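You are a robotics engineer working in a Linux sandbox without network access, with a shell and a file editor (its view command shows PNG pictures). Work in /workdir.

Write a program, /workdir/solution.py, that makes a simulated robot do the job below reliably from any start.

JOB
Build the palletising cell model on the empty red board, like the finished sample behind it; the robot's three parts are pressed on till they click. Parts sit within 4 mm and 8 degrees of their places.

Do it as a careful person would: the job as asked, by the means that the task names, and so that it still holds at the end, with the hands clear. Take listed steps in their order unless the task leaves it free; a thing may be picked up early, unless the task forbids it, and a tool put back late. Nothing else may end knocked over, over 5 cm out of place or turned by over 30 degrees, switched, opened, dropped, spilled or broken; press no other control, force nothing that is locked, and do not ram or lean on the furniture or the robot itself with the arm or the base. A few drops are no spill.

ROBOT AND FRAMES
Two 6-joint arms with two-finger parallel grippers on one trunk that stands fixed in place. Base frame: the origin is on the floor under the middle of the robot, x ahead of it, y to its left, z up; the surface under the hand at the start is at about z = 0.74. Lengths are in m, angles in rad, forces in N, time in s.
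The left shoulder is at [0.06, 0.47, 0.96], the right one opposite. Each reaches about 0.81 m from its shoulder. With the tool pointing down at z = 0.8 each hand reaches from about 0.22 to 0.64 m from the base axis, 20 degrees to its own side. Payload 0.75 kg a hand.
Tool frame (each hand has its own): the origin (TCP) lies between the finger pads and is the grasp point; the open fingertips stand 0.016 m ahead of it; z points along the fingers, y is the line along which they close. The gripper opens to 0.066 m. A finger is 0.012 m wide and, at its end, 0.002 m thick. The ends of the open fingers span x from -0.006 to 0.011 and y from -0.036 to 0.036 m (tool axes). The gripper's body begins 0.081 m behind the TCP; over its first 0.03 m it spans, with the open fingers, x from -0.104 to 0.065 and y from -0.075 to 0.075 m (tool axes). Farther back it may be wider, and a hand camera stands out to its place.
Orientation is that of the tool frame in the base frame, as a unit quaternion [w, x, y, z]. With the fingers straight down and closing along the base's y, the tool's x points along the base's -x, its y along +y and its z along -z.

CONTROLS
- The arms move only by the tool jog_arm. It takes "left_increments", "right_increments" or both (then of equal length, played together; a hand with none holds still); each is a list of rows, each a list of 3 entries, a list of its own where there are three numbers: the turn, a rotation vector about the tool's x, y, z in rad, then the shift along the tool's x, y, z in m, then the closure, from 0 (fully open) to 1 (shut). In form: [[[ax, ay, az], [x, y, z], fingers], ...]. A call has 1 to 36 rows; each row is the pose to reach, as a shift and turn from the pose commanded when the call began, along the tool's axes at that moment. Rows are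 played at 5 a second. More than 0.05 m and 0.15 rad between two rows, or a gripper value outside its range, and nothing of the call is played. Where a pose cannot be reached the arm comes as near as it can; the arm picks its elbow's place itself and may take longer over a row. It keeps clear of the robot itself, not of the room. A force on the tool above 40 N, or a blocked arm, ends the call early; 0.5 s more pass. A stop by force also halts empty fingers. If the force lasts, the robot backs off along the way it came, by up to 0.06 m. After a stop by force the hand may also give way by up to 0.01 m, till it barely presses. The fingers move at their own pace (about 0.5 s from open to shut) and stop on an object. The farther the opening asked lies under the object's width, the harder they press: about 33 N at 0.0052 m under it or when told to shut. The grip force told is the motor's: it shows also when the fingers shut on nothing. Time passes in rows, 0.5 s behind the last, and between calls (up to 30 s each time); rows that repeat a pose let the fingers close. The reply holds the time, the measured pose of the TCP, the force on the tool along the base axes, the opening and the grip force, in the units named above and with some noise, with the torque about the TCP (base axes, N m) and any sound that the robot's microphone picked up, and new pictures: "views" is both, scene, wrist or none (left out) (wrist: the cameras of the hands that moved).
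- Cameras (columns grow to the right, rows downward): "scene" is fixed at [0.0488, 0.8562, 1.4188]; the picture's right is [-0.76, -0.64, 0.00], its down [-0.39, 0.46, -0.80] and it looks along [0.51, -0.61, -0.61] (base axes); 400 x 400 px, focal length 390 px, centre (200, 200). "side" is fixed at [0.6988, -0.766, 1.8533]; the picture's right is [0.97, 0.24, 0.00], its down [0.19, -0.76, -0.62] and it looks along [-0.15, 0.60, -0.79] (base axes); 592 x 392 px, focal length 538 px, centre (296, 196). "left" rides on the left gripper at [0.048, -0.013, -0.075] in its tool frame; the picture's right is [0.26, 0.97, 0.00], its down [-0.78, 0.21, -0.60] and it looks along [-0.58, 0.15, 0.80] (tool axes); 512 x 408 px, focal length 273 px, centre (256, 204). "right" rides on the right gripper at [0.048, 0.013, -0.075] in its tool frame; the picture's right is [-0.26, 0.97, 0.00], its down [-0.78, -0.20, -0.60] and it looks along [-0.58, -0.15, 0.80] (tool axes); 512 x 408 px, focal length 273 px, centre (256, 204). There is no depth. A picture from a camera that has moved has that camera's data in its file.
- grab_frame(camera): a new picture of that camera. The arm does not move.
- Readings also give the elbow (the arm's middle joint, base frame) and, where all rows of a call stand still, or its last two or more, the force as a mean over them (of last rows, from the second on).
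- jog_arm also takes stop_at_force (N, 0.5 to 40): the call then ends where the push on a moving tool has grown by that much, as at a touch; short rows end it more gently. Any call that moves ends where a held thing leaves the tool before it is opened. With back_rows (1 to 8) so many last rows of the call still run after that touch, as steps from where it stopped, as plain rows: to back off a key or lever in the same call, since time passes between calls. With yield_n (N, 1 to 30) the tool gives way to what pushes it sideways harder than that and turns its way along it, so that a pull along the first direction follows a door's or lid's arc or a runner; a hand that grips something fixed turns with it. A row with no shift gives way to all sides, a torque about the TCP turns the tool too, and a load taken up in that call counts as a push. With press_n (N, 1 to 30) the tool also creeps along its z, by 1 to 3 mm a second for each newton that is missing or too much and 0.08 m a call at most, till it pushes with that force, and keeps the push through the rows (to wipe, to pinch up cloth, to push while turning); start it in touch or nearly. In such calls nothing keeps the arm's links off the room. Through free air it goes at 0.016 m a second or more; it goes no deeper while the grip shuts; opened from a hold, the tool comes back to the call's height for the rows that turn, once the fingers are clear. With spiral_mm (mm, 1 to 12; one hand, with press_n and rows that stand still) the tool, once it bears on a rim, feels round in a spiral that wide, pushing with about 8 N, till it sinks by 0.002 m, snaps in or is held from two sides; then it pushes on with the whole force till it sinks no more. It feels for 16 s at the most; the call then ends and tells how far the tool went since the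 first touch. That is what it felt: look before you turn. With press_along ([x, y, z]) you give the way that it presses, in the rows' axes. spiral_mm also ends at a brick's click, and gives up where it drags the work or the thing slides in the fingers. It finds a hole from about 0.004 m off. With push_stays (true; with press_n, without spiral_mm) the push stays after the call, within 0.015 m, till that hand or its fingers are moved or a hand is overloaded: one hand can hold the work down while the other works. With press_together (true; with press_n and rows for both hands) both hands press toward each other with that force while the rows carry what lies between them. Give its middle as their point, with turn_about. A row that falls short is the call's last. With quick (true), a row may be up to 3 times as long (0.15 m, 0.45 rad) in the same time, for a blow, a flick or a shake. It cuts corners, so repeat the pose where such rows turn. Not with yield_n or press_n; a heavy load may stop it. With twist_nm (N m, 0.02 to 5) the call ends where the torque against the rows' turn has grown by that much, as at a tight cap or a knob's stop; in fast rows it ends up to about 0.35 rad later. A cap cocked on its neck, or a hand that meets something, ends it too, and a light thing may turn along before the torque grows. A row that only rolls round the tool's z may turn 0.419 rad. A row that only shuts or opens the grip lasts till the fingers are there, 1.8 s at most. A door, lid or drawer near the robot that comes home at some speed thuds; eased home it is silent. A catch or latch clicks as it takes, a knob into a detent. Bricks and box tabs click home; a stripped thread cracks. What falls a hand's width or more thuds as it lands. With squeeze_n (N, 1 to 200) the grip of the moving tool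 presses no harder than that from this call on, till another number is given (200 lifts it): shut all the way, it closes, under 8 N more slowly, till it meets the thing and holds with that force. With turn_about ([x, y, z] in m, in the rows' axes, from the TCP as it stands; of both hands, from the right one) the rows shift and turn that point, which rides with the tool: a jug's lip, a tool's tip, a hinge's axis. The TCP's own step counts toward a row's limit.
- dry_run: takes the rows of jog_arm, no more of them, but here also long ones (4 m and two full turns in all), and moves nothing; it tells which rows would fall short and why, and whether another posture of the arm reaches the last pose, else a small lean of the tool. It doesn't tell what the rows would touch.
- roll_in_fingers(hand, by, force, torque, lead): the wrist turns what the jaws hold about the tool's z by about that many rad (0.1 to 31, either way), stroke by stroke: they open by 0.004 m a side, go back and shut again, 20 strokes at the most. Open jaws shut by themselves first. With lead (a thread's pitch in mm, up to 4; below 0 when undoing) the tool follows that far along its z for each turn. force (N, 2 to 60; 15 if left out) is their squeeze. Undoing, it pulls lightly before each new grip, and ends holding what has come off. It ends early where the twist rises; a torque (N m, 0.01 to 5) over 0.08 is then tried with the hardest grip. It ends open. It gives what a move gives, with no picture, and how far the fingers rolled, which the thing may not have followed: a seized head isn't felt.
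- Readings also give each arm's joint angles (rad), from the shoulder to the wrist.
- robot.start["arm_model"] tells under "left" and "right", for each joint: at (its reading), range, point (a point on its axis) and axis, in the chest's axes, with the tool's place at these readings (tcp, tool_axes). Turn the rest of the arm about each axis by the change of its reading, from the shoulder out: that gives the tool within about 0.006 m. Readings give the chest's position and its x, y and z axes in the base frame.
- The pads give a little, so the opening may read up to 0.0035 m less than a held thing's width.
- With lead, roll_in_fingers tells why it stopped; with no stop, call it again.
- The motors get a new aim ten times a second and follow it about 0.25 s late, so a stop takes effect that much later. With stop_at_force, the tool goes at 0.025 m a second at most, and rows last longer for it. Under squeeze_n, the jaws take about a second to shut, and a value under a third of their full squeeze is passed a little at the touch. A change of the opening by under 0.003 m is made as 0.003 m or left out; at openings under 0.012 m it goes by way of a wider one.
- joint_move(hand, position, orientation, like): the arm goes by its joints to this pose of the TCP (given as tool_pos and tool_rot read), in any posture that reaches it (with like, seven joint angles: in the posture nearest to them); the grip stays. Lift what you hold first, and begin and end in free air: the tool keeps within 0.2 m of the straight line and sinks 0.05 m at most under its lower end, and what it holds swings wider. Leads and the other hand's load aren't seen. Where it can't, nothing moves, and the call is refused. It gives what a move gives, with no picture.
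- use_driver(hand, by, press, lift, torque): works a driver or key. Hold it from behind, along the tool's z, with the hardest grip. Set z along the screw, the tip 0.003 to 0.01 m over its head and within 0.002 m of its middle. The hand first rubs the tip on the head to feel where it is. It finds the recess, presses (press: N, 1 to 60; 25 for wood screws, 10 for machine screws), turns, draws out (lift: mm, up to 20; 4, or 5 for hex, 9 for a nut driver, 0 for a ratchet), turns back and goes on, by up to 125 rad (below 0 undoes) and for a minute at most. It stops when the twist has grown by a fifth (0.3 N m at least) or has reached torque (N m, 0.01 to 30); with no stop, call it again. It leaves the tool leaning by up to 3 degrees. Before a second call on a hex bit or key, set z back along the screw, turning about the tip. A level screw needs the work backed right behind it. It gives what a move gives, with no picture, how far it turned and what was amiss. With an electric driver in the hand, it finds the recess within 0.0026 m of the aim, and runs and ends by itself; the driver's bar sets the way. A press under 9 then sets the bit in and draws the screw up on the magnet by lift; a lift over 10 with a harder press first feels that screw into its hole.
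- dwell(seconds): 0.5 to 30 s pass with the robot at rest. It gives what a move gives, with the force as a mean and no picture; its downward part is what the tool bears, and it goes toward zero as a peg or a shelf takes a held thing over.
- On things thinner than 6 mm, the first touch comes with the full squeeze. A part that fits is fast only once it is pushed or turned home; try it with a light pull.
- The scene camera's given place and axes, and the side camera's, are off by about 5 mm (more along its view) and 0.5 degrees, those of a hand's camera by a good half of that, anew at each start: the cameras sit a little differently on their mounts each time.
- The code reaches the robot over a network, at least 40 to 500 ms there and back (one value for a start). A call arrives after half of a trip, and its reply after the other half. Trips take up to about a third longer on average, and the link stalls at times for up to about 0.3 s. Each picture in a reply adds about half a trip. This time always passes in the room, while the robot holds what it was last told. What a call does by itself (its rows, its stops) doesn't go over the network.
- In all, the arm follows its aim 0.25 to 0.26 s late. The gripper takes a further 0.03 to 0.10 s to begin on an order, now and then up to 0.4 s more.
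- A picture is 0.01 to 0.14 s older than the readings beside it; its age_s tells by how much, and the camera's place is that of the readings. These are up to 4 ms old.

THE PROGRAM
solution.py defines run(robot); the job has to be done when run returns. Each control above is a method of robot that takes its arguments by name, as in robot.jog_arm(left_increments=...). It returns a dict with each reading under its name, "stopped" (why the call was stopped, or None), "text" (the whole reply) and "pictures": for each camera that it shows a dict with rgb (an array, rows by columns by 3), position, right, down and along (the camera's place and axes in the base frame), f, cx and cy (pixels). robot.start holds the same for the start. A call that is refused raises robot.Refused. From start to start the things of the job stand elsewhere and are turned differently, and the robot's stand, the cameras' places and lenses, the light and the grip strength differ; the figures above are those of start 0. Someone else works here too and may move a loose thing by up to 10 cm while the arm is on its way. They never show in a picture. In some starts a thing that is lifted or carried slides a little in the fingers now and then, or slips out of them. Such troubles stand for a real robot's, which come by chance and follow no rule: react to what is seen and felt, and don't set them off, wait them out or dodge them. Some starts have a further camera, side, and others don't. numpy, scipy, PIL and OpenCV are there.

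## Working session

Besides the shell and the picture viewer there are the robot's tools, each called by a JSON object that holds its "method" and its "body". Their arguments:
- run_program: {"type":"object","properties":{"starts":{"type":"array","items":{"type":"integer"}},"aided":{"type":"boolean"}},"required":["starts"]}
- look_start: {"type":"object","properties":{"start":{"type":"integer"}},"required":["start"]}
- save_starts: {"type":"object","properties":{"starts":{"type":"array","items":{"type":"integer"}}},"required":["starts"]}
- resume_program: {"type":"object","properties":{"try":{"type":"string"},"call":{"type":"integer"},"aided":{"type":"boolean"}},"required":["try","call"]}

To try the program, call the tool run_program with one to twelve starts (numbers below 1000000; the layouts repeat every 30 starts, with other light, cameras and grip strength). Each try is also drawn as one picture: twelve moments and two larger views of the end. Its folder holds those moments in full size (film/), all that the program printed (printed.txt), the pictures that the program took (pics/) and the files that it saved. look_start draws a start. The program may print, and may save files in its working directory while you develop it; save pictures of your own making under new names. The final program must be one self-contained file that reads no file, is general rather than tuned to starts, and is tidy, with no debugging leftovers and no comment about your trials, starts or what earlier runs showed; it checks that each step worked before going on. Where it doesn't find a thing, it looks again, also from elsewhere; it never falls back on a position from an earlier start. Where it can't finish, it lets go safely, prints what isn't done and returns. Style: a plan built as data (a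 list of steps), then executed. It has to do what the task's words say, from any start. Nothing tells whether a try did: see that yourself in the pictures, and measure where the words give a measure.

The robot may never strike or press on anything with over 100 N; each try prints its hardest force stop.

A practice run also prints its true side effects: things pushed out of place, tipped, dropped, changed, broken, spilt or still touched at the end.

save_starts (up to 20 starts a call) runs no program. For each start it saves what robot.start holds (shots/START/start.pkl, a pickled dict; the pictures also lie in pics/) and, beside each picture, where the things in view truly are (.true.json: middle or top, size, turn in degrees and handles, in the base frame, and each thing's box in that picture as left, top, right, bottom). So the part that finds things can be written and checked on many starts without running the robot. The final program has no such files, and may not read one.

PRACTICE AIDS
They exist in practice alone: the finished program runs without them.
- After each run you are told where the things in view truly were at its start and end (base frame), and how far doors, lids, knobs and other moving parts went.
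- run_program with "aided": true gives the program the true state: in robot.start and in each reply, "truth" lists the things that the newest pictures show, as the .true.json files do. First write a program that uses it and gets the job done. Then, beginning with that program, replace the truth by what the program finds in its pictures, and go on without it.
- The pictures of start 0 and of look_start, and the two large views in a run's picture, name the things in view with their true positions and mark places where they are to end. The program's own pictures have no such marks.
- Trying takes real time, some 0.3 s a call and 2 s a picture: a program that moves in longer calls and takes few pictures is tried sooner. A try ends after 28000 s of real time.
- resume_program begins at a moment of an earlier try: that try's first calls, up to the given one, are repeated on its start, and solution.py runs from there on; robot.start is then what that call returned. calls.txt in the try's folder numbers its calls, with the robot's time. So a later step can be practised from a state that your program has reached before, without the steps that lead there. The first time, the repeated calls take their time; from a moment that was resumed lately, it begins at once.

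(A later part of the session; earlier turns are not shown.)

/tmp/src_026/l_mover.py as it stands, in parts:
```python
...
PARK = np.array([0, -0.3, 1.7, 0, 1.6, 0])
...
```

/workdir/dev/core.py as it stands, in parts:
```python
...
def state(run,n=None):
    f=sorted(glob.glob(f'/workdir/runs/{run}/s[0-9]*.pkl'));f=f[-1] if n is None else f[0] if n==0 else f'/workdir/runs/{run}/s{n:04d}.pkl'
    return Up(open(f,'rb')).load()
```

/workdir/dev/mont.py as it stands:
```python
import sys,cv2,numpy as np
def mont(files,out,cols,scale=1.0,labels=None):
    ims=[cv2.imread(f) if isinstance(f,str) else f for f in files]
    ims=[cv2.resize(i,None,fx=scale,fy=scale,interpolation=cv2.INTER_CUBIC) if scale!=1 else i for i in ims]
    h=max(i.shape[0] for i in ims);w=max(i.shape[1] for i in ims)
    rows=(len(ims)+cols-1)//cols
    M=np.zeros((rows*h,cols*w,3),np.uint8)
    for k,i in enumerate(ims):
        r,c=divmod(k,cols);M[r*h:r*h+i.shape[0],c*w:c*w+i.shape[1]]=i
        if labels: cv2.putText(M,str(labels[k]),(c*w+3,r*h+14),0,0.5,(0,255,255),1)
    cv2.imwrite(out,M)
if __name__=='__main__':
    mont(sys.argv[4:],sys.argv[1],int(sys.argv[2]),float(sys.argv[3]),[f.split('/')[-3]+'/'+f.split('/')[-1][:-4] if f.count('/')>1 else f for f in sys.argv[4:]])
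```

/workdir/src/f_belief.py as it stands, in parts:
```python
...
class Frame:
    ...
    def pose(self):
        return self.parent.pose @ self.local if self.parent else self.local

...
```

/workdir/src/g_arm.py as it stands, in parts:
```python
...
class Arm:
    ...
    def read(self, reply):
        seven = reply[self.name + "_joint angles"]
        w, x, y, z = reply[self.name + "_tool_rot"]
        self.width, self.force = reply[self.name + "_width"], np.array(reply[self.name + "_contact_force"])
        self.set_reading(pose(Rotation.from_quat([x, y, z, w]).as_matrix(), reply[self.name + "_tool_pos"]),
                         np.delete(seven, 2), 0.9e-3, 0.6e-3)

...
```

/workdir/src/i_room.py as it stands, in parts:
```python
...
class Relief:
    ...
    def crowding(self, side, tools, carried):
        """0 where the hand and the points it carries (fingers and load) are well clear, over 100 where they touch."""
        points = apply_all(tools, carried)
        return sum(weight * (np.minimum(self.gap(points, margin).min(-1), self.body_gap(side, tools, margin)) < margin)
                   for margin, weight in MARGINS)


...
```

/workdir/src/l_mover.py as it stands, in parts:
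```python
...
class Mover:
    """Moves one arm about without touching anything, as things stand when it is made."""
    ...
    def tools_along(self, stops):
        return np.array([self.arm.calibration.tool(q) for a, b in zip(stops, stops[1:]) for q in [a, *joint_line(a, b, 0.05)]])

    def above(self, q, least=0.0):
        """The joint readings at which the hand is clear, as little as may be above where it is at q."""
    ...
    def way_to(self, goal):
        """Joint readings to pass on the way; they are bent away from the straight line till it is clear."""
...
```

```bash
cd /workdir && cat src/k_world.py src/i_room.py
```

```text
# ---------------------------------------------------------------- the things on the table, as seen

TABLE_X, TABLE_Y = (0.22, 0.95), (-0.72, 0.74)
ON_THE_LEVEL = spread([0.15 * DEG, 0.15 * DEG, 20 * DEG], [0.05, 0.05, 0.2 * MM])
AS_IT_LIES = spread([2 * DEG, 2 * DEG, 20 * DEG], [0.05, 0.05, 1 * MM])
AS_IT_FELL = spread([8 * DEG, 8 * DEG, 20 * DEG], [0.05, 0.05, 4 * MM])
LEAST_SHARE, FAIR_SHARE, SURE_SHARE = 0.55, 0.7, 0.93
FEW_EDGES, SURE_WAY = 90, 40
Find = namedtuple("Find", "quality thing view cov match")


class Thing(Frame):
    def __init__(self, belief, kind, T=np.eye(4), cov=ON_THE_LEVEL, parent=None):
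        super().__init__(belief, T, cov, parent)
        self.kind, self.lost, self.fallen, self.disturbed = kind, parent is None, False, False
        self.evidence, self.hunted, self.or_else = np.zeros(len(kind.look_alikes)), False, []

    @property
    def held(self):
        return isinstance(self.parent, Arm)

    @property
    def middle(self):
        return apply(self.pose, self.kind.shape.middle)

    def freedom(self):
        """The axes (the last is the normal) and the pivot of the plane in which it slides: the pads' or the level."""
        if self.held:
            return self.parent.pose[:3, [2, 0, 1]], apply(self.parent.pose, PAD)
        return np.eye(3), self.middle

    def leeway(self, turn, shift):
        axes, pivot = self.freedom()
        return spread([0, 0, turn], [shift, shift, 0], axes, pivot - self.pose[:3, 3])

    def disturb(self, turn, shift):
        """It may have slid: by about that much, and now and then by far more."""
        self.loosen(self.leeway(turn, shift))
        self.disturbed = True

    def slid(self, far):
        """Poses to which it may have slid, and the slack round each. Between the pads it may have sagged a long way."""
        (axes, pivot), T = self.freedom(), self.pose
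        a, b, normal = axes.T
        turn, shift = (8 * DEG, 5 * MM) if self.held else (min(6 * DEG, 8 * MM / self.kind.shape.radius), 6 * MM)
        slides = [(0, 0 * Z), (1, 0 * Z), (-1, 0 * Z), (0, a), (0, -a), (0, b), (0, -b)]
        if self.held:
            down = unit(normal[2] * normal - Z)
            slides += [(turns, down * shifts) for turns in (0, 2, -2, 4, -4)[:5 if far else 1] for shifts in (0, 2, 4, 6, 8)
                       if turns or shifts]
        poses = [shifted(turned_about(T, pivot, turns * turn * normal), shift * way) for turns, way in slides]
        if self.held:
            pads = apply(self.parent.pose, PAD + np.outer([-0.01, 0, 0.008], Z))
            poses = poses[:7] + [U for U in poses[7:] if self.kind.shape.distance(apply(inv(U), pads), 0.01).min() < 0.004]
        return poses, self.leeway(turn, shift) + spread(0.3 * DEG, 0.3 * MM)

    @property
    def known(self):
        return not self.lost and getattr(self.parent, "known", True)

    @property
    def way_known(self):
        """Whether it is sure which way round it lies."""
        return len(self.evidence) == 1 or self.evidence[0] > self.evidence[1:].max() + SURE_WAY

    def turn_right_way(self):
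        """Takes it to lie the way round that the pictures bear out best."""
        best = self.evidence.argmax()
        self.turn(self.kind.look_alikes[best])
        self.evidence = np.roll(self.evidence, -best)


class View(Frame):
    """A picture, with the pose that its camera had and the hands that may show in it."""

    def __init__(self, picture, camera, arms):
        super().__init__(camera.belief, camera.pose, np.zeros((6, 6)), camera)
        self.attach(None)
        self.picture, self.arm, self.shown = picture, camera.parent, []
        picture.camera = self.local
        self.hands = [(shape, inv(self.local) @ arm.pose) for arm in arms
                      for shape in (fingers(round(arm.width / MM)), BODY)[:1 if arm is self.arm else 2]]

    def correct(self, change):
        super().correct(change)
        self.picture.camera = self.local

    def hands_shown(self):
        return [(shape, self.local @ T) for shape, T in self.hands]

    def sees(self, point, scene):
        """Whether the picture shows that point of the table well, with nothing before it."""
        pixel, depth = self.picture.project(point[None])
        return (0.02 < depth[0] < 0.55 and self.picture.inside(pixel, 60)[0]
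                and self.picture.cast(pixel, scene + self.hands_shown())[0][0] > depth[0] - 0.04)

    def shows(self, thing, share):
        """Whether more than that share of the thing lies within the picture."""
        pixels, depth = self.picture.project(apply(thing.pose, thing.kind.shape.corners))
        return ((depth > 0.02) & self.picture.inside(pixels)).mean() > share


def in_the_way(picture, shape, T, scene):
    """Those of the scene that may lie before or behind the shape in the picture."""
    def cone(shape, T):
        to = apply(T, shape.middle) - picture.camera[:3, 3]
        return unit(to), math.asin(shape.radius / norm(to)) if shape.radius < norm(to) else math.pi

    way, width = cone(shape, T)
    cones = [cone(*other) for other in scene]
    return [other for other, (w, a) in zip(scene, cones) if math.acos(min(1, w @ way)) < a + width + 0.1]


class World:
    """Takes pictures, finds the things in them and keeps their poses in step with what is seen."""

    def __init__(self, robot):
        self.belief, self.views, self.cameras = Belief(), [], {}
        self.arms = [Arm(robot, name, self.belief) for name in SIDES]
        self.arms[1].other, self.arms[0].other = self.arms
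        self.things = [Thing(self.belief, KINDS[name]) for name in LOOSE]
        self.board = self.things[0]
        in_slot = spread([0.5 * DEG, 0.5 * DEG, 0.5 * DEG], [0.5 * MM, 0.5 * MM, 0.4 * MM])
        self.things += [Thing(self.belief, KINDS[name], slot, in_slot, rack)
                        for rack in self.things for name, slot in RACKS.get(rack.kind.name, ())]

    def mount_camera(self, arm, pictures):
        mount = find_mount(arm.side, pictures)
        self.cameras[arm] = Frame(self.belief, arm.pose @ mount, spread(0.15 * DEG, 0.3 * MM), arm)

    def look(self, arm):
        self.views.append(View(arm.look(), self.cameras[arm], self.arms))
        if len(self.views) > 10:
            self.belief.remove(self.views.pop(0))
        return self.views[-1]

    def carried(self, arm):
        """Points on the fingers and on what they hold, in the tool's frame."""
        return np.vstack([finger_points(arm.width)] + [apply(thing.local, thing.kind.load) for thing in self.riders(arm)])

    def relief(self, but=(), more=()):
        return Relief(self.scene([*but, *(thing for thing in self.things if thing.held)]) + list(more))

    def scene(self, but=()):
        return [(thing.kind.shape, thing.pose) for thing in self.things if thing.known and thing not in but]

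    def riders(self, thing):
        return [other for other in self.things if other.parent is thing and not other.lost]

    def slopes_in(self, view, thing):
        return thing.slopes() - slopes_at(view, thing.pose[:3, 3])

    def around(self, thing, view):
        return in_the_way(view.picture, thing.kind.shape, thing.pose, self.scene([thing]) + view.hands_shown())

    def match(self, thing, view, T, slack=spread(0.2 * DEG, 0.3 * MM)):
        """Fits the thing to the picture from the pose T, within what is known and the slack."""
        shape, cov = thing.kind.shape, 2 * self.belief.doubt(self.slopes_in(view, thing)) + slack
        distance = max(norm(apply(T, shape.middle) - view.pose[:3, 3]), shape.radius)
        tilt = cov[0, 0] + cov[1, 1] + (0 if thing.kind.round else cov[2, 2])
        blur = math.sqrt(np.trace(cov[3:, 3:]) + tilt * shape.radius ** 2) * view.picture.f / distance
        around = self.around(thing, view)
        matches = [fit(view.picture, shape, T, cov, around, reach) for reach in (3, 6, 12, 24)
                   if reach == 3 or 1.2 * blur < reach <= max(5 * blur, 6) or reach == 24 < blur]
        return max(matches, key=lambda m: m.share - 0.005 * (lambda t: t @ np.linalg.solve(cov, t))(twist_between(T, m.pose)))

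    def learn(self, thing, view, match):
        thing.move_to(match.prior)
        view.shown.append(thing)
        self.belief.learn(self.slopes_in(view, thing), match.info, match.pull)
        if len(thing.evidence) > 1:
            around, slack = self.around(thing, view), spread(0.3 * DEG, 0.3 * MM)
            thing.evidence += [merit(fit(view.picture, thing.kind.shape, thing.pose @ turn, slack, around, 3))
                               for turn in thing.kind.look_alikes]

    def sight(self, thing, view, may_slide=False):
        """Learns from the picture where the thing is. True: seen; False: not where it should be; None: hidden."""
        if not (thing.known and view.shows(thing, 0 if thing is self.board else 0.1)):
            return None
        if thing in view.shown:
            return True
        match = max((self.match(thing, view, T) for T in (thing.pose, *thing.or_else)), key=lambda m: m.share)
        end_on = thing.parent is view.arm and match.count < FEW_EDGES
        if match.count < 15 or (end_on or not view.shows(thing, 0.1)) and match.share <= LEAST_SHARE:
            return None
        if may_slide and not end_on and match.share < (SURE_SHARE if thing.disturbed else FAIR_SHARE):
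            poses, slack = thing.slid(match.share < LEAST_SHARE)
            slid = max((self.match(thing, view, T, slack) for T in poses), key=merit)
            if slid.share > max(match.share + 0.05, LEAST_SHARE + 0.07) and merit(slid) > merit(match) + 12 + 0.1 * match.count:
                thing.loosen(slack)
                match = slid
        if match.share > LEAST_SHARE:
            self.learn(thing, view, match)
            thing.disturbed, thing.or_else = thing.disturbed and end_on, []
        return match.share > LEAST_SHARE

    def lose(self, thing, fallen=False):
        thing.attach(None)
        thing.lost, thing.fallen = True, thing.fallen or fallen

    def whole(self, thing):
        """The thing's shape with all that rides on it."""
        riders = [piece for rider in self.riders(thing) for piece in moved(rider.kind.pieces, rider.local)]
        return Shape(thing.kind.pieces + riders) if riders else thing.kind.shape

    def leads(self, view, thing, shape):
        """Patches in the picture that may be this thing, with a measure of how promising they are."""
        picture, found = view.picture, []
        backdrop = Backdrop(picture, self.scene() + view.hands_shown())
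        paint = PAINT["yellow"] if PAINT["yellow"] in shape.paint and shape.radius < 0.15 else thing.kind.paint
        for patch in backdrop.blobs(paint):
            place = picture.on_level(patch.mean(0)[None], TABLE_Z + 0.01)[0]
            scale = norm(place - picture.camera[:3, 3]) / picture.f
            area = len(patch) * scale ** 2 / shape.radius ** 2
            margin = shape.radius + shape.high.max()
            if (0.04 < area < 6 and scale < 0.003 and TABLE_X[0] - 0.03 < place[0] < TABLE_X[1] + margin
                    and TABLE_Y[0] < place[1] < TABLE_Y[1]):
                rim = cv2.dilate(cv2.fillPoly(np.zeros_like(backdrop.paints), [cv2.convexHull(patch)], 1), np.ones((11, 11)))
                cut = (rim * backdrop.covered).any() or not picture.inside(patch, 3).all()
                found.append((min(area, 0.8) / scale * (0.4 if cut else 1), patch))
        return found

    def examine(self, view, thing, shape, patch):
        """The best fit of the lost thing to a patch of the picture."""
        picture, kind = view.picture, thing.kind
        pixel, others = patch.mean(0)[None], self.scene() + view.hands_shown()
        on_deck = self.board.known and (np.abs(apply(inv(self.board.pose), picture.on_level(
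            pixel, TABLE_Z + 0.025))[0, :2]) < self.board.kind.shape.high[0, :2]).all()
        level = TABLE_Z + (DECK * MM if on_deck else 0)
        rests = kind.rests[not (kind.steady or on_deck):] if thing.fallen else kind.first_rests
        guesses = []
        for rest in rests:
            upright = rest[2, 2] > 0.9
            for yaw in range(0, (1 if kind.round else 360 // len(kind.spins)) if upright and shape is kind.shape else 360, 10):
                T = pose(rot_z(yaw * DEG), level * Z) @ rest
                middle = apply(T, shape.middle)
                guesses.append(shifted(T, picture.on_level(pixel, middle[2])[0] - middle))
        size = shape.radius * picture.f / norm(apply(guesses[0], shape.middle) - picture.camera[:3, 3])
        shrink = 4 if size > 110 else 2 if size > 45 else 1
        backdrop = Backdrop(picture, others, shrink)
        reach = max(0.6 * size, np.abs(patch - pixel).max() - 0.5 * size)
        tried, best = [], Find(0, thing, view, None, None)
        scored = backdrop.slide(shape, guesses, int(reach / shrink) + 2)
        for score, _, T in scored:
            if len(tried) == 3 or score < 0.75 * scored[0][0] or score <= 0:
                break
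            if any(norm(twist_between(T, U)[:3]) < 25 * DEG for U in tried):
                continue
            tried += [T]
            T = backdrop.slide(shape, [T @ pose(rot(T[2, :3] * a * DEG)) for a in (-4, 0, 4)], 6)[0][2]
            cov = AS_IT_FELL if thing.fallen else ON_THE_LEVEL if T[2, 2] > 0.999 else AS_IT_LIES
            seen = cov + self.belief.doubt(slopes_at(view, T[:3, 3]))
            match = fit(picture, shape, T, seen, in_the_way(picture, shape, T, others), 24 if shrink > 2 else 12)
            colours = (backdrop.slide(shape, [match.pose], 1) + [(0, 0)])[0][1]
            quality = match.share * math.sqrt(max(colours, 0)) * match.count / (match.count + 3)
            if quality > best.quality and self.has_room(thing, shape, match.pose):
                best = Find(quality, thing, view, cov, match)
        return best

    def has_room(self, thing, shape, T):
        """Whether the thing would lie on the table there, and not inside another."""
        x, y, _ = apply(T, shape.middle)
        points = apply(T, (shape.low + shape.high) / 2)
        return (TABLE_X[0] < x < TABLE_X[1] and TABLE_Y[0] < y < TABLE_Y[1]
                and not any((other.distance(apply(inv(U), points), 0.01) < -0.004).mean() > 0.3 for other, U in self.scene()))

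    def accept(self, find, views):
        thing = find.thing
        thing.put(find.match.prior, find.cov)
        thing.lost, thing.evidence[:] = False, 0
        self.learn(thing, find.view, find.match)
        for view in views:
            if view is not find.view:
                self.sight(thing, view)
        thing.turn_right_way()

    def search(self, thing, views, least=0.33):
        """Looks for a lost thing in the pictures; tells whether it was found."""
        shape, finds = self.whole(thing), []
        leads = [(promise, view, patch) for view in views for promise, patch in self.leads(view, thing, shape)]
        for _, view, patch in sorted(leads, key=lambda lead: -lead[0])[:8]:
            finds.append(self.examine(view, thing, shape, patch))
            if finds[-1].quality > 0.68:
                break
        best = max(finds, key=lambda find: find.quality, default=None)
        if best and best.quality > least:
            self.accept(best, views)
        return not thing.lost


# ---------------------------------------------------------------- room for the hands

def thinned(points, spacing):
    return points[np.unique(np.round(points / spacing), axis=0, return_index=True)[1]]


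def spaced(shape, spacing):
    points = shape.skin(spacing)
    return points[shape.distance(points, 0.01) > -1e-4]


BODY_POINTS = spaced(BODY, 0.018)
FINGER = Shape(finger_pieces(0)[:2])
FINGER_POINTS = np.vstack([FINGER.corners[:4], [p for p in spaced(FINGER, 0.005) if p[2] > -0.015],
                           [p for p in spaced(FINGER, 0.009) if p[2] <= -0.015]])
HAND_BALLS = np.array([(0, y, -0.095, 0.042) for y in (-0.05, 0, 0.05)] + [
    (-0.075, 0, -0.106, 0.045), (0.042, 0, -0.103, 0.04), (0, 0, -0.145, 0.055), (0, 0, -0.2, 0.06)])
PLATFORM = [box(0, 174, -950, 950, 0, 96), box(0, 50, -200, 200, 0, 500)]
TABLE_ENDS = [box(950, 1150, -950, 950, 0, 500), box(0, 1150, 800, 950, 0, 500), box(0, 1150, -950, -800, 0, 500)]
SURROUNDINGS = Shape(painted("unknown", PLATFORM + TABLE_ENDS)), pose(p=TABLE_Z * Z)
UNSEEN = Shape(painted("unknown", [box(0, 1150, -950, 950, 0, 115), box(660, 1150, -450, 450, 0, 270)])), pose(p=TABLE_Z * Z)
MARGINS = ((0.021, 1), (0.012, 10), (0.003, 100))


def opening_for(width):
    return np.minimum(width + FINGER_ROOM, FULL_OPENING)


def finger_points(opening):
    """Points on both fingers, for one opening or many."""
    one = FINGER_POINTS + np.asarray(opening)[..., None, None] / 2 * Y
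    return np.concatenate([one, one * [1, -1, 1]], -2)


def apply_all(poses, points):
    return points @ poses[..., :3, :3].swapaxes(-1, -2) + poses[..., None, :3, 3]


def arm_balls(side, tools):
    """Balls (centre and radius) that cover the hand's body and the forearm, for many tool poses."""
    hand = apply_all(tools, HAND_BALLS[:, :3])
    wrist, top = hand[..., -1, :], shoulder(side)
    out = unit(wrist - top)
    half = np.linalg.norm(wrist - top, axis=-1, keepdims=True) / 2
    elbow = top + half * out + np.sqrt(np.maximum(FORE_LINK ** 2 - half ** 2, 0)) * unit(Z - out * out[..., 2:])
    forearm = wrist[..., None, :] + np.linspace(0.2, 1, 5)[:, None] * (elbow - wrist)[..., None, :]
    return np.concatenate([hand, forearm], -2), np.r_[HAND_BALLS[:, 3], [0.05] * 5]


def balls_apart(a, b):
    gaps = np.linalg.norm(a[0][..., :, None, :] - b[0][..., None, :, :], axis=-1) - a[1][:, None] - b[1]
    return gaps.min((-1, -2))


class Relief:
    """The heights of all that stands on the table. What is above it can be reached from straight above."""
    CELL, CORNER, CELLS = 0.0015, np.array([0.04, -0.95]), np.array([700, 1270])

    def __init__(self, scene):
        top = np.zeros(self.CELLS, np.uint16)
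        pieces = [apply(T, corners) for shape, T in [SURROUNDINGS, *scene] for corners in shape.pieces]
        for corners in sorted(pieces, key=lambda corners: corners[:, 2].max()):
            outline_ = np.round((corners[:, :2] - self.CORNER)[:, ::-1] / self.CELL * 8).astype(np.int32)
            height = max(0, round((corners[:, 2].max() - TABLE_Z) * 1e4))
            cv2.fillConvexPoly(top, cv2.convexHull(outline_), height, cv2.LINE_8, 3)
        self.layers = {0: top}

    def grown(self, cells):
        if cells not in self.layers:
            first = max(n for n in self.layers if n < cells)
            layer = self.layers[first]
            for n in range(first, cells):
                layer = cv2.dilate(layer, cv2.getStructuringElement(cv2.MORPH_RECT if n % 2 else cv2.MORPH_CROSS, (3, 3)))
            self.layers[cells] = layer
        return self.layers[cells]

    def gap(self, points, margin):
        """How far the points are above the relief, when that is grown sideways by the margin."""
        cells = np.clip(((points[..., :2] - self.CORNER) / self.CELL + 0.5).astype(int), 0, self.CELLS - 1)
        return points[..., 2] - TABLE_Z - 1e-4 * self.grown(round(margin / self.CELL))[cells[..., 0], cells[..., 1]]

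    def body_gap(self, side, tools, margin):
        centres, radii = arm_balls(side, tools)
        under_forearm = self.gap(centres[..., -5:, :], 0.024) - radii[-5:]
        return np.minimum(self.gap(apply_all(tools, BODY_POINTS), margin).min(-1), under_forearm.min(-1))

    def crowding(self, side, tools, carried):
        """0 where the hand and the points it carries (fingers and load) are well clear, over 100 where they touch."""
        points = apply_all(tools, carried)
        return sum(weight * (np.minimum(self.gap(points, margin).min(-1), self.body_gap(side, tools, margin)) < margin)
                   for margin, weight in MARGINS)


def posture_costs(arm, tools, lenient=False):
    """How awkward each tool pose is for the arm (inf: out of reach), and the joint readings for it."""
    q = arm.calibration.postures(tools)
    room = np.minimum(q - JOINT_LOW, JOINT_HIGH - q).min(-1)
    bend, pitch = q[..., 2] + arm.calibration.state[2] - ELBOW_OFFSET, np.abs(q[..., 4])
    strict = 0.0 if lenient else 1.0
    ok = (room > 0.03 + 0.05 * strict) & (bend > 0.25 + 0.07 * strict) & (pitch > 0.15 + 0.08 * strict)
    cost = (2 * np.maximum(0.25 - room, 0) + 2 * np.maximum(0.6 - bend, 0) + 2 * np.maximum(0.6 - pitch, 0)
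            + 0.15 * q[..., 3] ** 2 + 0.02 * q[..., 5] ** 2 + 0.5 * (q[..., 4] < 0))
    for T in arm.mishaps:
        turned, away = (tools[..., :3, :3] * T[:3, :3]).sum((-1, -2)), np.linalg.norm(tools[..., :3, 3] - T[:3, 3], axis=-1)
        cost += 1.2 * ((turned > 1 + 2 * math.cos(25 * DEG)) & (away < 0.016))[..., None]
    cost = np.where(ok, cost, np.inf)
    best = cost.argmin(-1)
    return cost.min(-1), np.take_along_axis(q, best[..., None, None], -2)[..., 0, :]


def hold_costs(arm, tools, widths, relief, lenient=False):
    """How poor it is to take or let go of a part with the tool at each pose (inf: not possible)."""
    costs = np.full(len(tools), np.inf)
    i = np.flatnonzero((tools[:, 2, 2] < -0.15) & (np.abs(tools[:, 2, 1]) < (0.42 if lenient else 0.3)))
    cost, q = posture_costs(arm, tools[i], lenient)
    higher = tools[i].copy()
    higher[:, 2, 3] += 0.035
    cost_higher, q_higher = posture_costs(arm, higher, True)
    ok = np.isfinite(cost + cost_higher) & (np.abs(q - q_higher).max(-1) < 0.8)
    i, cost = i[ok], cost[ok]
    ok = relief.body_gap(arm.side, tools[i], 0.009 if lenient else 0.012) > (0.003 if lenient else 0.007)
    i, cost = i[ok], cost[ok]
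    points = apply_all(tools[i], np.concatenate([finger_points(opening_for(widths[i])), finger_points(widths[i])], -2))
    gap = relief.gap(points, 0.0 if lenient else 0.0015).min(-1)
    tight = 0.6 * (relief.gap(points, 0.0045).min(-1) < 0) + 0.3 * (relief.body_gap(arm.side, tools[i], 0.021) < 0.015)
    tilt, camera_low = np.arccos(np.minimum(-tools[i, 2, 2], 1)), np.maximum(-tools[i, 2, 0], 0)
    cost += tight + 200 * np.maximum(0.003 - gap, 0) + 0.9 * tilt ** 2 + camera_low + 2 * np.abs(tools[i, 2, 1])
    costs[i] = np.where(gap > (-0.002 if lenient else 0.001), cost, np.inf)
    return costs


def hands_apart(giver, giver_width, taker, taker_width):
    """The least gap between two hands on one part, while one comes and the other goes; fingers count double."""
    T = inv(giver) @ taker
    slides = [T, shifted(T, -0.025 * T[:3, 2]), shifted(T, 0.025 * Z)]
    theirs = np.vstack([finger_points(opening_for(taker_width)), finger_points(taker_width)])
    theirs, body = (np.vstack([apply(S, points) for S in slides]) for points in (theirs, BODY_POINTS))
    tips = [fingers(round(w / MM)) for w in (giver_width, float(opening_for(giver_width)))]
    return min(BODY.distance(np.vstack([theirs, body]), 0.05).min(), tips[1].distance(body, 0.05).min(),
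               2 * min(shape.distance(theirs, 0.025).min() for shape in tips))
```

```bash
cd /workdir && cat src/j_routes.py src/e_kinematics.py src/f_belief.py; cat /tmp/p1.txt /tmp/p2.txt
```

```text
# ---------------------------------------------------------------- routes: which hand takes a part, how, and by way of what

Hold = namedtuple("Hold", "arm tool width cost askew", defaults=(0.0,))
Route = namedtuple("Route", "cost hold then", defaults=(None,))
Put = namedtuple("Put", "pose final")
Pass = namedtuple("Pass", "giver_pose taker")
NO_ROUTE = Route(np.inf, None)
TRANSFER_COST = 2.0


@functools.lru_cache(maxsize=None)
def meeting_poses(side):
    """Poses of a hand that holds a part out to the other one."""
    return np.array([pose(rot_z((90 * side + turn) * DEG) @ rot_y((90 + dip) * DEG) @ rot_z(roll * DEG), (x, y, z))
                     for x in (0.36, 0.44) for y in (-0.08, 0, 0.08) for z in (0.9, 0.98, 1.06)
                     for turn in range(-75, 31, 15) for turn in [turn * side] for dip in range(-15, 76, 15)
                     for roll in range(0, 360, 30)])


class Router:
    """Finds the cheapest way to bring a part to its place: directly, by way of the table, or from hand to hand."""

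    def __init__(self, arms, kind, relief, goal, clicks):
        self.arms, self.kind, self.relief, self.goal, self.clicks = arms, kind, relief, goal, clicks
        self.all_holds = [Hold(arm, *grasp) for arm in arms for grasp in kind.grasps]
        self.meetings = {}

    def rate(self, holds, T, lenient=False):
        """Each hold's cost with the part at T, and the turn of the part that suits it best."""
        costs, spins = np.full((len(holds), len(self.kind.spins)), np.inf), self.kind.spins
        for arm in self.arms:
            i = [k for k, hold in enumerate(holds) if hold.arm is arm]
            if i:
                tools = T @ spins @ np.array([holds[k].tool for k in i])[:, None]
                widths = np.repeat([holds[k].width for k in i], len(spins))
                costs[i] = hold_costs(arm, tools.reshape(-1, 4, 4), widths, self.relief, lenient).reshape(len(i), -1)
        return costs.min(1), spins[costs.argmin(1)]

    def picks(self, T, lenient=False):
        """The ways to pick the part up at T, best first."""
        holds = self.all_holds
        costs, spins = self.rate(holds, T, lenient)
        if lenient and not self.kind.round and costs.min() == np.inf:
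            holds = self.askew(T)
            costs, spins = self.rate(holds, T, lenient)
        return sorted([h._replace(tool=spin @ h.tool, cost=h.cost + cost)
                       for h, cost, spin in zip(holds, costs, spins) if cost < np.inf], key=lambda h: h.cost)

    def askew(self, T):
        """Holds with the hand turned off the part's line, about the vertical; the fingers turn the part as they shut."""
        holds = []
        for hold, angle in itertools.product(self.all_holds, np.array([10, -10, 20, -20, 30, -30]) * DEG):
            tool = inv(T) @ turned_about(T @ hold.tool, apply(T @ hold.tool, PAD), angle * Z)
            if (T @ tool)[2, 2] < -0.15 and posture_costs(hold.arm, T @ tool, True)[0] < np.inf:
                width = self.kind.span(tool, FULL_OPENING)
                if width < FULL_OPENING - 0.008:
                    holds.append(Hold(hold.arm, tool, width, hold.cost + 1 + 4 * abs(angle), angle))
        return holds

    def finishes(self, holds, lenient=False):
        """Routes by which these holds put the part straight in its place."""
        costs, spins = self.rate(holds, shifted(self.goal, 0.002 * Z), lenient)
        if self.clicks:
            off_axis = np.array([norm(apply(hold.tool, PAD)[:2]) for hold in holds])
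            costs = np.where(off_axis < 0.012, 1.5 * costs + 80 * off_axis, np.inf)
        return sorted([Route(h.cost + cost, h, Put(self.goal @ spin, True))
                       for h, cost, spin in zip(holds, costs, spins) if cost < np.inf], key=lambda route: route.cost)

    def spots(self, rests):
        """Free and level places between the arms at which the part can be left in one of these rests."""
        places = [(x, y, TABLE_Z) for x in np.arange(0.33, 0.6, 0.015) for y in np.arange(-0.21, 0.22, 0.015)]
        places = np.array(sorted(places, key=lambda p: math.hypot(p[0] - 0.06, abs(p[1]) + 0.47)))
        found = []
        for rest, yaw in itertools.product(rests, range(0, 1 if self.kind.round else 360 // len(self.kind.spins), 30)):
            T = at(yaw=yaw) @ rest
            T = shifted(T, -apply(T, self.kind.shape.middle) * [1, 1, 0])
            points = places[:, None] + thinned(apply(T, self.kind.load) * [1, 1, 0], 0.008)
            highest, lowest = -self.relief.gap(points, 0.009).min(1), -self.relief.gap(points, 0).max(1)
            taken = []
            for place in (places + highest[:, None] * Z)[(highest - lowest < 0.001) & (highest < DECK * MM + 0.002)]:
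                if len(taken) < (12 if self.kind.round else 3) and all(norm(place - other) > 0.04 for other in taken):
                    taken.append(place)
            found += [shifted(T, place) for place in taken]
        return found

    def anywhere(self, hold):
        """A place at which this hold can leave the part for now, or None."""
        for rests in (self.kind.steady, self.kind.rests):
            costs = [(*self.rate([hold], T, True), T) for T in self.spots(rests)]
            cost, spin, T = min(costs, key=lambda option: option[0][0], default=([np.inf], None, None))
            if cost[0] < np.inf:
                return Put(T @ spin[0], False)
        return None

    def onward(self):
        """The routes that may follow a transfer."""
        return self.finishes(self.all_holds) or self.finishes(self.all_holds, True)

    def stations(self):
        """Places on the table from which the part can be taken straight to its place, with the cost of that."""
        onward = varied(self.onward, 16)
        holds, costs = [route.hold for route in onward], [route.cost for route in onward]
        options = [((self.rate(holds, T)[0] + costs).min(), T) for T in (self.spots(self.kind.steady) if onward else ())]
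        return sorted([option for option in options if option[0] < np.inf], key=lambda option: option[0])

    def by_table(self, holds, stations, lenient):
        """For each hold its best route by way of one of these places, best first."""
        routes = [NO_ROUTE] * len(holds)
        for later, T in stations:
            costs, spins = self.rate(holds, T, lenient)
            routes = [cheapest([route, Route(hold.cost + cost + TRANSFER_COST + later, hold, Put(T @ spin, False))])
                      for route, hold, cost, spin in zip(routes, holds, costs, spins)]
        return sorted([route for route in routes if route.hold], key=lambda route: route.cost)

    def meeting(self, giver, taker):
        """The giver's best tool pose for a handover, and its cost."""
        if giver.arm not in self.meetings:
            poses = meeting_poses(giver.arm.side)
            costs = posture_costs(giver.arm, poses)[0] + 3 * (poses[:, 2, 3] - 0.9)
            self.meetings[giver.arm] = poses[costs < 2], costs[costs < 2]
        poses, costs = self.meetings[giver.arm]
        theirs = poses @ (inv(giver.tool) @ taker.tool)
        their_costs, q = posture_costs(taker.arm, theirs)
        costs = costs + their_costs
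        carried = np.vstack([finger_points(FULL_OPENING), apply(inv(giver.tool), self.kind.load)])
        for i in np.argsort(costs)[:min(60, np.isfinite(costs).sum())]:
            back, their_back = (T @ pose(p=-0.06 * Z) for T in (poses[i], theirs[i]))
            their_back_cost, back_q = posture_costs(taker.arm, their_back, True)
            mine, others = arm_balls(giver.arm.side, poses[i]), arm_balls(taker.arm.side, theirs[i])
            if (np.isfinite(their_back_cost + posture_costs(giver.arm, back, True)[0]) and np.abs(back_q - q[i]).max() < 1
                    and balls_apart(mine, (others[0][-6:], others[1][-6:])) > 0.03
                    and balls_apart((mine[0][-6:], mine[1][-6:]), others) > 0.03
                    and not self.relief.crowding(giver.arm.side, np.array([poses[i], back]), carried).any()
                    and not self.relief.crowding(taker.arm.side, np.array([theirs[i], their_back]),
                                                 finger_points(FULL_OPENING)).any()):
                return poses[i], costs[i]
        return None, np.inf

    def by_air(self, holds, onward, lenient, patience=400):
        best = NO_ROUTE
        spins = self.kind.spins[::3 if self.kind.round else 1]
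        takers = [(route.hold._replace(tool=spin @ route.hold.tool), route.cost) for route in onward for spin in spins]
        if not takers:
            return best
        a, b = np.array([hold.tool for hold in holds]), np.array([hold.tool for hold, _ in takers])
        facing = a[:, :3, 2] @ b[:, :3, 2].T
        apart = np.linalg.norm(apply_all(a, PAD[None]) - apply_all(b, PAD[None])[:, 0], axis=2)
        other = np.array([hold.arm.side for hold in holds])[:, None] != [hold.arm.side for hold, _ in takers]
        costs = np.add.outer([hold.cost for hold in holds], [cost for _, cost in takers]) + TRANSFER_COST
        costs = np.where(other & (facing < 0.4) & (apart > 0.018), costs + 0.5 * (facing + 1), np.inf)
        order = np.argsort(costs, axis=None)[:min(20000, np.isfinite(costs).sum())]
        for i, j in zip(*np.unravel_index(order, costs.shape)):
            if costs[i, j] + 0.3 > best.cost or patience <= 0:
                break
            giver, taker = holds[i], takers[j][0]
            bodies = [(apply(hold.tool, HAND_BALLS[:, :3]), HAND_BALLS[:, 3]) for hold in (giver, taker)]
            if balls_apart(*bodies) < 0.012:
                continue
            gap, patience = hands_apart(giver.tool, giver.width, taker.tool, taker.width), patience - 1
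            if gap > (0.016 if lenient else 0.022):
                T, cost = self.meeting(giver, taker)
                cost, patience = cost + costs[i, j] + 20 * max(0.04 - gap, 0), patience - 8
                if cost < best.cost:
                    best = Route(cost, giver, Pass(T, taker))
        return best

    def roundabout(self, holds):
        """A route with two transfers: from hand to hand and then by the table, or by the table and then anyhow."""
        best = self.by_air(holds, self.by_table(self.all_holds, self.stations, False), True)
        firsts = [cheapest(self.by_table(varied(holds, 16), [(0, T)], True)) for T in self.spots(self.kind.steady)]
        for first in sorted(firsts, key=lambda route: route.cost)[:24]:
            if first.cost + TRANSFER_COST + 2 < best.cost:
                best = cheapest([best, first._replace(cost=first.cost + self.route(self.picks(first.then.pose)).cost)])
        return best

    def route(self, holds, lenient=False):
        """The best route that begins with one of these holds."""
        best = cheapest(self.finishes(holds, lenient))
        if not holds or best.cost < holds[0].cost + TRANSFER_COST + 0.5:
            return best
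        best = cheapest([best, *self.by_table(varied(holds, 16), self.stations, lenient), self.by_air(holds, self.onward, lenient)])
        return self.roundabout(holds) if lenient and self.onward and not best.hold else best


def cheapest(routes):
    return min([NO_ROUTE, *routes], key=lambda route: route.cost)


def varied(options, count):
    """The best few holds (or routes) for each arm that are not much alike."""
    chosen = []
    for option in options:
        hold = getattr(option, "hold", option)
        rivals = [h for h in (getattr(o, "hold", o) for o in chosen) if h.arm is hold.arm]
        if len(rivals) < count and all(np.abs(h.tool - hold.tool)[:3].max(0) @ [1, 0, 1, 20] > 0.3 for h in rivals):
            chosen.append(option)
    return chosen


# ---------------------------------------------------------------- the arms' geometry

SIDES = {"left": -1.0, "right": 1.0}
UPPER_LINK, FORE_LINK, HAND_LINK, ELBOW_OFFSET = 0.3059, 0.300, 0.200, 0.1965
JOINT_LOW = np.array([-3.054, -1.815, 0.035, -3.054, -1.832, -3.054])
JOINT_HIGH = np.array([3.054, 1.221, 3.106, 3.054, 2.199, 3.054])
FULL_OPENING = 0.066
Links = namedtuple("Links", "tool origins axes")


def shoulder(side):
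    return np.array([0.06, -0.47 * side, 0.96])


def links(side, q):
    """The tool's pose and each joint's place and axis, for the joint angles q."""
    waist = rot_z(side * q[0])
    fore = waist @ rot_y(q[1] + q[2])
    rolled = fore @ rot_z(side * q[3])
    R = rolled @ rot_y(q[4]) @ rot_z(side * q[5])
    top = shoulder(side)
    elbow = top + UPPER_LINK * waist @ rot_y(q[1] + ELBOW_OFFSET)[:, 2]
    wrist = elbow + FORE_LINK * fore[:, 2]
    return Links(pose(R, wrist + HAND_LINK * R[:, 2]), np.array([top, top, elbow, wrist, wrist, wrist]),
                 np.array([side * Z, waist[:, 1], waist[:, 1], side * fore[:, 2], rolled[:, 1], side * R[:, 2]]))


def jacobian(chain):
    return np.vstack([chain.axes.T, np.cross(chain.axes, chain.tool[:3, 3] - chain.origins).T])


def weight_torques(chain):
    """The torque that the arm's own weight puts on each joint."""
    elbow, wrist = chain.origins[2:4]
    hand = wrist + 0.1 * chain.tool[:3, 2]
    torques = np.zeros(6)
    for place, mass, joints in ((elbow, 0.6, 2), (wrist, 0.6, 3), (hand, 0.8, 6), (hand - 0.05 * chain.tool[:3, 0], 0.25, 6)):
        arm = place - chain.origins[:joints]
        torques[:joints] += 9.8 * mass * (arm[:, 0] * chain.axes[:joints, 1] - arm[:, 1] * chain.axes[:joints, 0])
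    return torques


def solve_joints(side, T):
    """Joint angles for tool poses (any leading axes), for both wrist postures; nan where out of reach."""
    R = T[..., :3, :3]
    w = T[..., :3, 3] - HAND_LINK * R[..., 2] - shoulder(side)
    c = ((w ** 2).sum(-1) - UPPER_LINK ** 2 - FORE_LINK ** 2) / (2 * UPPER_LINK * FORE_LINK)
    bend = np.arccos(np.where(np.abs(c) < 1, c, np.nan))
    turn = np.arctan2(w[..., 1], w[..., 0])
    lean = np.arctan2(np.hypot(w[..., 0], w[..., 1]), w[..., 2]) - np.arctan2(FORE_LINK * np.sin(bend), UPPER_LINK + FORE_LINK * c)
    ct, st, cp, sp = (v[..., None] for v in (np.cos(turn), np.sin(turn), np.cos(lean + bend), np.sin(lean + bend)))
    out, sideways = ct * R[..., 0, :] + st * R[..., 1, :], ct * R[..., 1, :] - st * R[..., 0, :]
    first, last = cp * out - sp * R[..., 2, :], sp * out + cp * R[..., 2, :]
    return np.stack([np.stack([
        side * turn, lean - ELBOW_OFFSET, bend + ELBOW_OFFSET,
        side * np.arctan2(flip * sideways[..., 2], flip * first[..., 2]), flip * np.arccos(np.clip(last[..., 2], -1, 1)),
        side * np.arctan2(flip * last[..., 1], -flip * last[..., 0])], -1) for flip in (1, -1)], -2)


def nearest_joints(side, T, near):
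    q = solve_joints(side, T)
    q = near + wrap(q - near)
    return q[np.argmin(np.abs(q - near).sum(1))]


def joint_room(q):
    """How far the joints are from their limits; the elbow has to stay a little bent."""
    return np.nan_to_num(np.minimum(np.minimum(q - JOINT_LOW, JOINT_HIGH - q).min(-1), q[..., 2] - ELBOW_OFFSET - 0.12), nan=-1)


def nominal_mount(side):
    yaw, pitch = 14.85 * DEG, 36.62 * DEG
    right = np.array([-side * math.sin(yaw), math.cos(yaw), 0])
    along = np.array([-math.sin(pitch) * math.cos(yaw), -side * math.sin(pitch) * math.sin(yaw), math.cos(pitch)])
    return pose(np.array([right, np.cross(along, right), along]).T, [0.0482, side * 0.0128, -0.0744])


@functools.lru_cache(maxsize=None)
def fingers(millimetres):
    return Shape(finger_pieces(millimetres * MM))


def find_mount(side, pictures):
    """Where a hand's camera sits, from the outline of the open fingers in its pictures."""
    shape, here, nominal = fingers(66), np.eye(4), nominal_mount(side)
    picture = copy.copy(pictures[0])
    picture.camera = nominal

    def blades(step):
        line = outline(picture, shape, here, [], step)
        keep = (line.weight > 0.7) & (shape.edge_piece[line.where[0]] % 2 == 0)
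        pixels = picture.project(line.points[keep])[0]
        inward = picture.cast(pixels + line.normals[keep], [(shape, here)])[3] == 0
        return line.points[keep], pixels, line.normals[keep] * np.where(inward, -1, 1)[:, None]

    points, _, normals = blades(8.0)
    shifts = np.array(list(itertools.product(np.arange(-8, 8.1, 0.8), repeat=3))) * MM
    pixels = picture.project(points[None] - shifts[:, None])[0]
    score = -0.003 * len(pictures) * ((shifts / (3 * MM)) ** 2).sum(1)
    for shot in pictures:
        grey = cv2.GaussianBlur(np.log(shot.rgb.max(2) + np.float32(10)), (0, 0), 1.5)
        score += np.tanh(2 * (shot.sample(pixels + 2 * normals, grey) - shot.sample(pixels - 2 * normals, grey))).mean(1)
    offset = np.r_[0, 0, 0, shifts[score.argmax()]]
    stiffness = np.linalg.inv(spread(0.25 * DEG, 3 * MM))
    for r in (5, 4, 3, 2, 2, 1.5, 1.5):
        picture.camera = nudged(nominal, offset)
        points, pixels, normals = blades(4.0)
        pull = edge_slopes(picture, here, points, normals)[:, 3:]
        J = -np.c_[np.cross(points - picture.camera[:3, 3], pull), pull]
        H, g = stiffness.copy(), -stiffness @ offset
        for shot in pictures:
            steps = edge_peaks(shot, pixels, normals, np.tile(-PAINT_TONES[PAINT["black"]], (len(pixels), 1)), int(r) + 2)
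            miss, sure = soft_choice(*steps, np.zeros(len(pixels)), r / 2)
            w = 1.2 * sure / r ** 2 / len(pictures)
            H, g = H + J.T @ (w[:, None] * J), g + J.T @ (w * miss)
        offset = offset + np.linalg.solve(H, g)
    return nudged(nominal, offset)


# ---------------------------------------------------------------- what is believed, and how surely

def both(R):
    return np.kron(np.eye(2), R)


def lever(offset):
    """Takes a twist about one point to the same twist about a point at that offset."""
    return np.block([[np.eye(3), np.zeros((3, 3))], [-skew(offset), np.eye(3)]])


class Belief:
    """One Kalman filter over the errors of both arms, the cameras and all things."""

    def __init__(self):
        self.members, self.sizes, self.cov = [], [], np.zeros((0, 0))

    def slot(self, member):
        k = self.members.index(member)
        return sum(self.sizes[:k]) + np.arange(self.sizes[k])

    def add(self, member, cov):
        self.members.append(member)
        self.sizes.append(len(cov))
        self.cov = block_diag(self.cov, cov)

    def remove(self, member):
        rows, k = self.slot(member), self.members.index(member)
        self.cov = np.delete(np.delete(self.cov, rows, 0), rows, 1)
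        del self.members[k], self.sizes[k]

    def columns(self, member, block):
        A = np.zeros((len(block), len(self.cov)))
        A[:, self.slot(member)] = block
        return A

    def doubt(self, A):
        return A @ self.cov @ A.T

    def learn(self, A, info, pull):
        """Takes in a measurement of A @ errors, given as information matrix and vector."""
        gain = self.cov @ A.T
        temper = np.linalg.inv(np.eye(len(A)) + info @ A @ gain)
        self.cov -= gain @ temper @ info @ gain.T
        self.cov = (self.cov + self.cov.T) / 2
        for member, change in zip(self.members, np.split(gain @ temper @ pull, np.cumsum(self.sizes))):
            member.correct(change)


class Frame:
    """A pose in the belief. It rides with its parent (a hand or another frame), if it has one."""

    def __init__(self, belief, T, cov, parent=None):
        self.belief, self.parent = belief, parent
        self.move_to(T)
        belief.add(self, both(T[:3, :3]).T @ cov @ both(T[:3, :3]))

    @property
    def pose(self):
        return self.parent.pose @ self.local if self.parent else self.local

    def correct(self, change):
        self.local = self.local @ pose(rot(change[:3]), change[3:])

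    def slopes(self):
        T = self.pose
        return self.belief.columns(self, both(T[:3, :3])) + slopes_at(self.parent, T[:3, 3])

    def attach(self, parent):
        """From now on it rides with that parent."""
        T, rows, cov = self.pose, self.belief.slot(self), self.belief.cov
        A = both(T[:3, :3]).T @ (self.slopes() - slopes_at(parent, T[:3, 3]))
        cov[rows] = A @ cov
        cov[:, rows] = cov @ A.T
        self.parent = parent
        self.move_to(T)

    def loosen(self, cov):
        """It may have moved by that much."""
        rows, R = self.belief.slot(self), both(self.pose[:3, :3])
        self.belief.cov[np.ix_(rows, rows)] += R.T @ cov @ R

    def turn(self, T):
        """It is the same pose, but counted in axes that are turned by T."""
        rows, cov, A = self.belief.slot(self), self.belief.cov, both(T[:3, :3]).T
        cov[rows] = A @ cov[rows]
        cov[:, rows] = cov[:, rows] @ A.T
        self.local = self.local @ T

    def move_to(self, T):
        self.local = inv(self.parent.pose) @ T if self.parent else T

    def put(self, T, cov, parent=None):
        """Forgets where it was."""
        self.belief.remove(self)
        Frame.__init__(self, self.belief, T, cov, parent)


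def slopes_at(frame, point):
    """How a point that rides with the frame twists for each error in the belief."""
    return lever(point - frame.pose[:3, 3]) @ frame.slopes() if frame else 0.0


class Calibration:
    """How the hand truly lies, given the joint readings.

    Its state: joint offsets, flex under the arm's weight, a twist of the whole arm,
    a twist of the hand, and a remainder that holds only near the last posture.
    """
    SPREAD = np.r_[[0.022] * 6, 0, 0.002, 0.004, 0.015, 0.01, 0.02, [0.035] * 3, [0.01] * 3,
                   [0.008] * 3, [0.002] * 3, [0.004] * 3, [0.001] * 3]
    REMAINDER = slice(24, 30)

    def __init__(self, belief, side):
        self.belief, self.side, self.pivot = belief, side, np.array([0.4, -0.2 * side, 0.9])
        self.state = np.zeros(30)
        belief.add(self, np.diag(self.SPREAD ** 2))

    def correct(self, change):
        self.state += change

    def frames(self):
        s = self.state
        return nudged(pose(p=self.pivot), s[12:18]) @ pose(p=-self.pivot), pose(rot(s[18:21]), s[21:24])

    def tool(self, q):
        s, (whole, hand) = self.state, self.frames()
        bent = q + s[:6] + s[6:12] * weight_torques(links(self.side, q))
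        return nudged(whole @ links(self.side, bent).tool @ hand, s[self.REMAINDER])

    def slopes(self, q):
        chain = links(self.side, q)
        J, R, whole = jacobian(chain), chain.tool[:3, :3], lever(chain.tool[:3, 3] - self.pivot)
        return self.belief.columns(self, np.hstack([J, J * weight_torques(chain), whole, both(R), np.eye(6)]))

    def postures(self, T):
        """Roughly the joint readings that put the tool at the poses T."""
        whole, hand = self.frames()
        typical = self.state[:6] + self.state[6:12] * [0, 9, 5, 0, 0.2, 0]
        return solve_joints(self.side, inv(whole) @ T @ inv(hand)) - typical

    def joints(self, T, q):
        """From the readings q to those that put the tool at T close by; at a joint's limit the tool leans instead."""
        weight = np.r_[[0.1] * 3, [1] * 3]
        low, high = JOINT_LOW + 0.025, JOINT_HIGH - 0.025
        low[2] = ELBOW_OFFSET - self.state[2] + 0.2
        for _ in range(4):
            J, miss = jacobian(links(self.side, q)) * weight[:, None], twist_between(self.tool(q), T) * weight
            step, free = np.zeros(6), np.ones(6, bool)
            while free.any():
                step[free] = np.linalg.solve(J.T[free] @ J[:, free] + 1e-5 * np.eye(free.sum()),
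                                             J.T[free] @ (miss - J[:, ~free] @ step[~free]))
                allowed = np.clip(step, low - q, high - q)
                if (allowed == step).all():
                    break
                first = np.argmin(np.where(allowed == step, np.inf, np.abs(allowed) / (np.abs(step) + 1e-9)))
                step[first], free[first] = allowed[first], False
            q = q + step * min(1.0, 0.3 / (np.abs(step).max() + 1e-9))
        return q

    def moved_by(self, distance):
        keep = math.exp(-distance / 0.6)
        rows, cov = self.belief.slot(self)[self.REMAINDER], self.belief.cov
        self.state[self.REMAINDER] *= keep
        cov[rows] *= keep
        cov[:, rows] *= keep
        cov[rows, rows] += (1.03 - keep ** 2) * self.SPREAD[self.REMAINDER] ** 2
```

```bash
cd /workdir && export OMP_NUM_THREADS=1 OPENBLAS_NUM_THREADS=1 && tail -25 runs/031_start120/log.txt | cut -c1-200; ls runs/031_start120/s*.pkl; cat > /tmp/c1.py <<'E'
exec(open('/workdir/dev/core.py').read())
b=state('031_start120');w=b.world
for a in w.arms:print(a.name,a.q,a.pose[:3,3],a.width)
a=w.arms[0];m=Mover(w,a)
print(m.crowding(m.tools_along([a.q,a.q])),m.above(a.q))
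try:print(m.way_to(PARK))
except Trouble as e:print(e)
E
python /tmp/c1.py; cat /tmp/p1.txt /tmp/p2.txt
```

```text
[1247 2915s c309 w2311]  holds wheel True [  -0.6   -0.3 -179.5   -0.1   -0.4    0.1]
[1247 2915s c309 w2311]  holds post True [ 0.5 -0.7 29.8  0.6  0.5  0.3]
[1247 2915s c309 w2311]  holds post True [ 0.5  1.  74.9  0.5 -0.3 -0.3]
[1247 2915s c309 w2311]  holds post True [   0.1   -0.1 -164.9    0.5   -0.4   -0.2]
[1251 2926s c310 w2316]  v272 l board True 0.84 n480 [ 0.  -0.   0.   0.7  0.1  0.2] 
[1251 2926s c310 w2316]  v272 l fence rack True 0.84 n122 [ 0.  -0.   0.   0.1  0.   0.1] 
[1251 2926s c310 w2316]  v272 l wheel True 0.85/0.86 n80 [ 0.2  0.  -0.1 -0.5  0.4 -0.1] 
[1251 2926s c310 w2316]  v272 l wheel True 0.91 n100 [ 0.1  0.3 -0.2 -0.1  0.2 -0.2] 
[1251 2926s c310 w2317]  v272 l fence True 0.98 n241 [ 0.2  0.1 -0.4  0.   0.1 -0.1] 
[1251 2926s c310 w2317]  holds wheel True [  0.    0.5 163.5  -0.2   1.3  -0.6]
[1251 2926s c310 w2317]  holds wheel True [  0.1  -0.4 -45.8  -0.6  -0.   -0.1]
[1254 2932s c311 w2320]  v273 l board True 0.86 n334 [-0.   0.   0.   0.5  0.  -0.1] 
[1254 2932s c311 w2320]  v273 l fence rack True 0.92 n239 [ 0.1 -0.  -0.  -0.  -0.  -0.5] 
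[1254 2932s c311 w2320]  v273 l beacon True 0.95 n108 [ 0.1 -0.2 -0.   0.1 -0.3 -0. ] 
[1254 2932s c311 w2320]  holds beacon True [  -0.4   -0.3 -135.     0.1   -0.6    0.2]
[1254 2932s c311 w2320]  holds cabinet True [ 0.  -0.2 -0.2  0.2 -0.   0.1]
[1256 2937s c312 w2323]  v274 l board True 0.80 n400 [0.  0.1 0.1 0.3 0.2 0.1] 
[1256 2937s c312 w2323]  v274 l fence rack True 0.92 n121 [ 0.   0.  -0.  -0.2 -0.  -0. ] 
[1256 2937s c312 w2323]  v274 l fence True 0.95 n229 [-0.   0.5  0.2 -0.5  0.2 -0.2] 
[1256 2937s c312 w2323]  v274 l fence True 0.93 n144 [-0.  -0.1 -0.1  0.2 -0.2 -0. ] 
[1256 2937s c312 w2323]  holds fence True [  -8.2    0.2 -179.6   -0.1   -0.2   -0.1]
[1256 2937s c312 w2323]  holds fence True [   0.2    0.3 -179.9   -0.    -0.2   -0.3]
[1256 2937s c312 w2323]  holds fence True [-0.3 -0.1  0.2  0.1 -0.7 -0.2]
[1256 2937s c312 w2323] > hunt
[1257 2944s c312 w2326] END 258 MB
runs/031_start120/s0024.pkl
runs/031_start120/s0026.pkl
runs/031_start120/s0830.pkl
runs/031_start120/s1008.pkl
runs/031_start120/s1067.pkl
runs/031_start120/s1193.pkl
runs/031_start120/s1210.pkl
runs/031_start120/s1225.pkl
runs/031_start120/s1256.pkl
left [ 0.44  0.65  1.26 -0.08  0.84 -0.93] [0.58 0.23 0.88] 0.0656
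right [ 0.   -0.3   1.72 -0.01  1.61 -0.03] [ 0.34 -0.47  1.11] 0.0548
[0 0] [ 0.44  0.65  1.26 -0.08  0.84 -0.93]
[array([ 0. , -0.3,  1.7,  0. ,  1.6,  0. ])]
30 mawh1 mawh2 mawh3 po3 po1 po2 pa pawh1 ba:T2.3 be ca fe1:P4.1 fe2:P9.7 fe3:4.5 upar:P3.5 pawh2:7.1 fo:P4.4 4+6s
75 mawh1 mawh2 mawh3 po3 po1 po2 pa pawh1 pawh2 ba be:3.2 ca fe1:P4.2 fe2 fe3 upar:P3.5 fo:P4.6 5+6s
```

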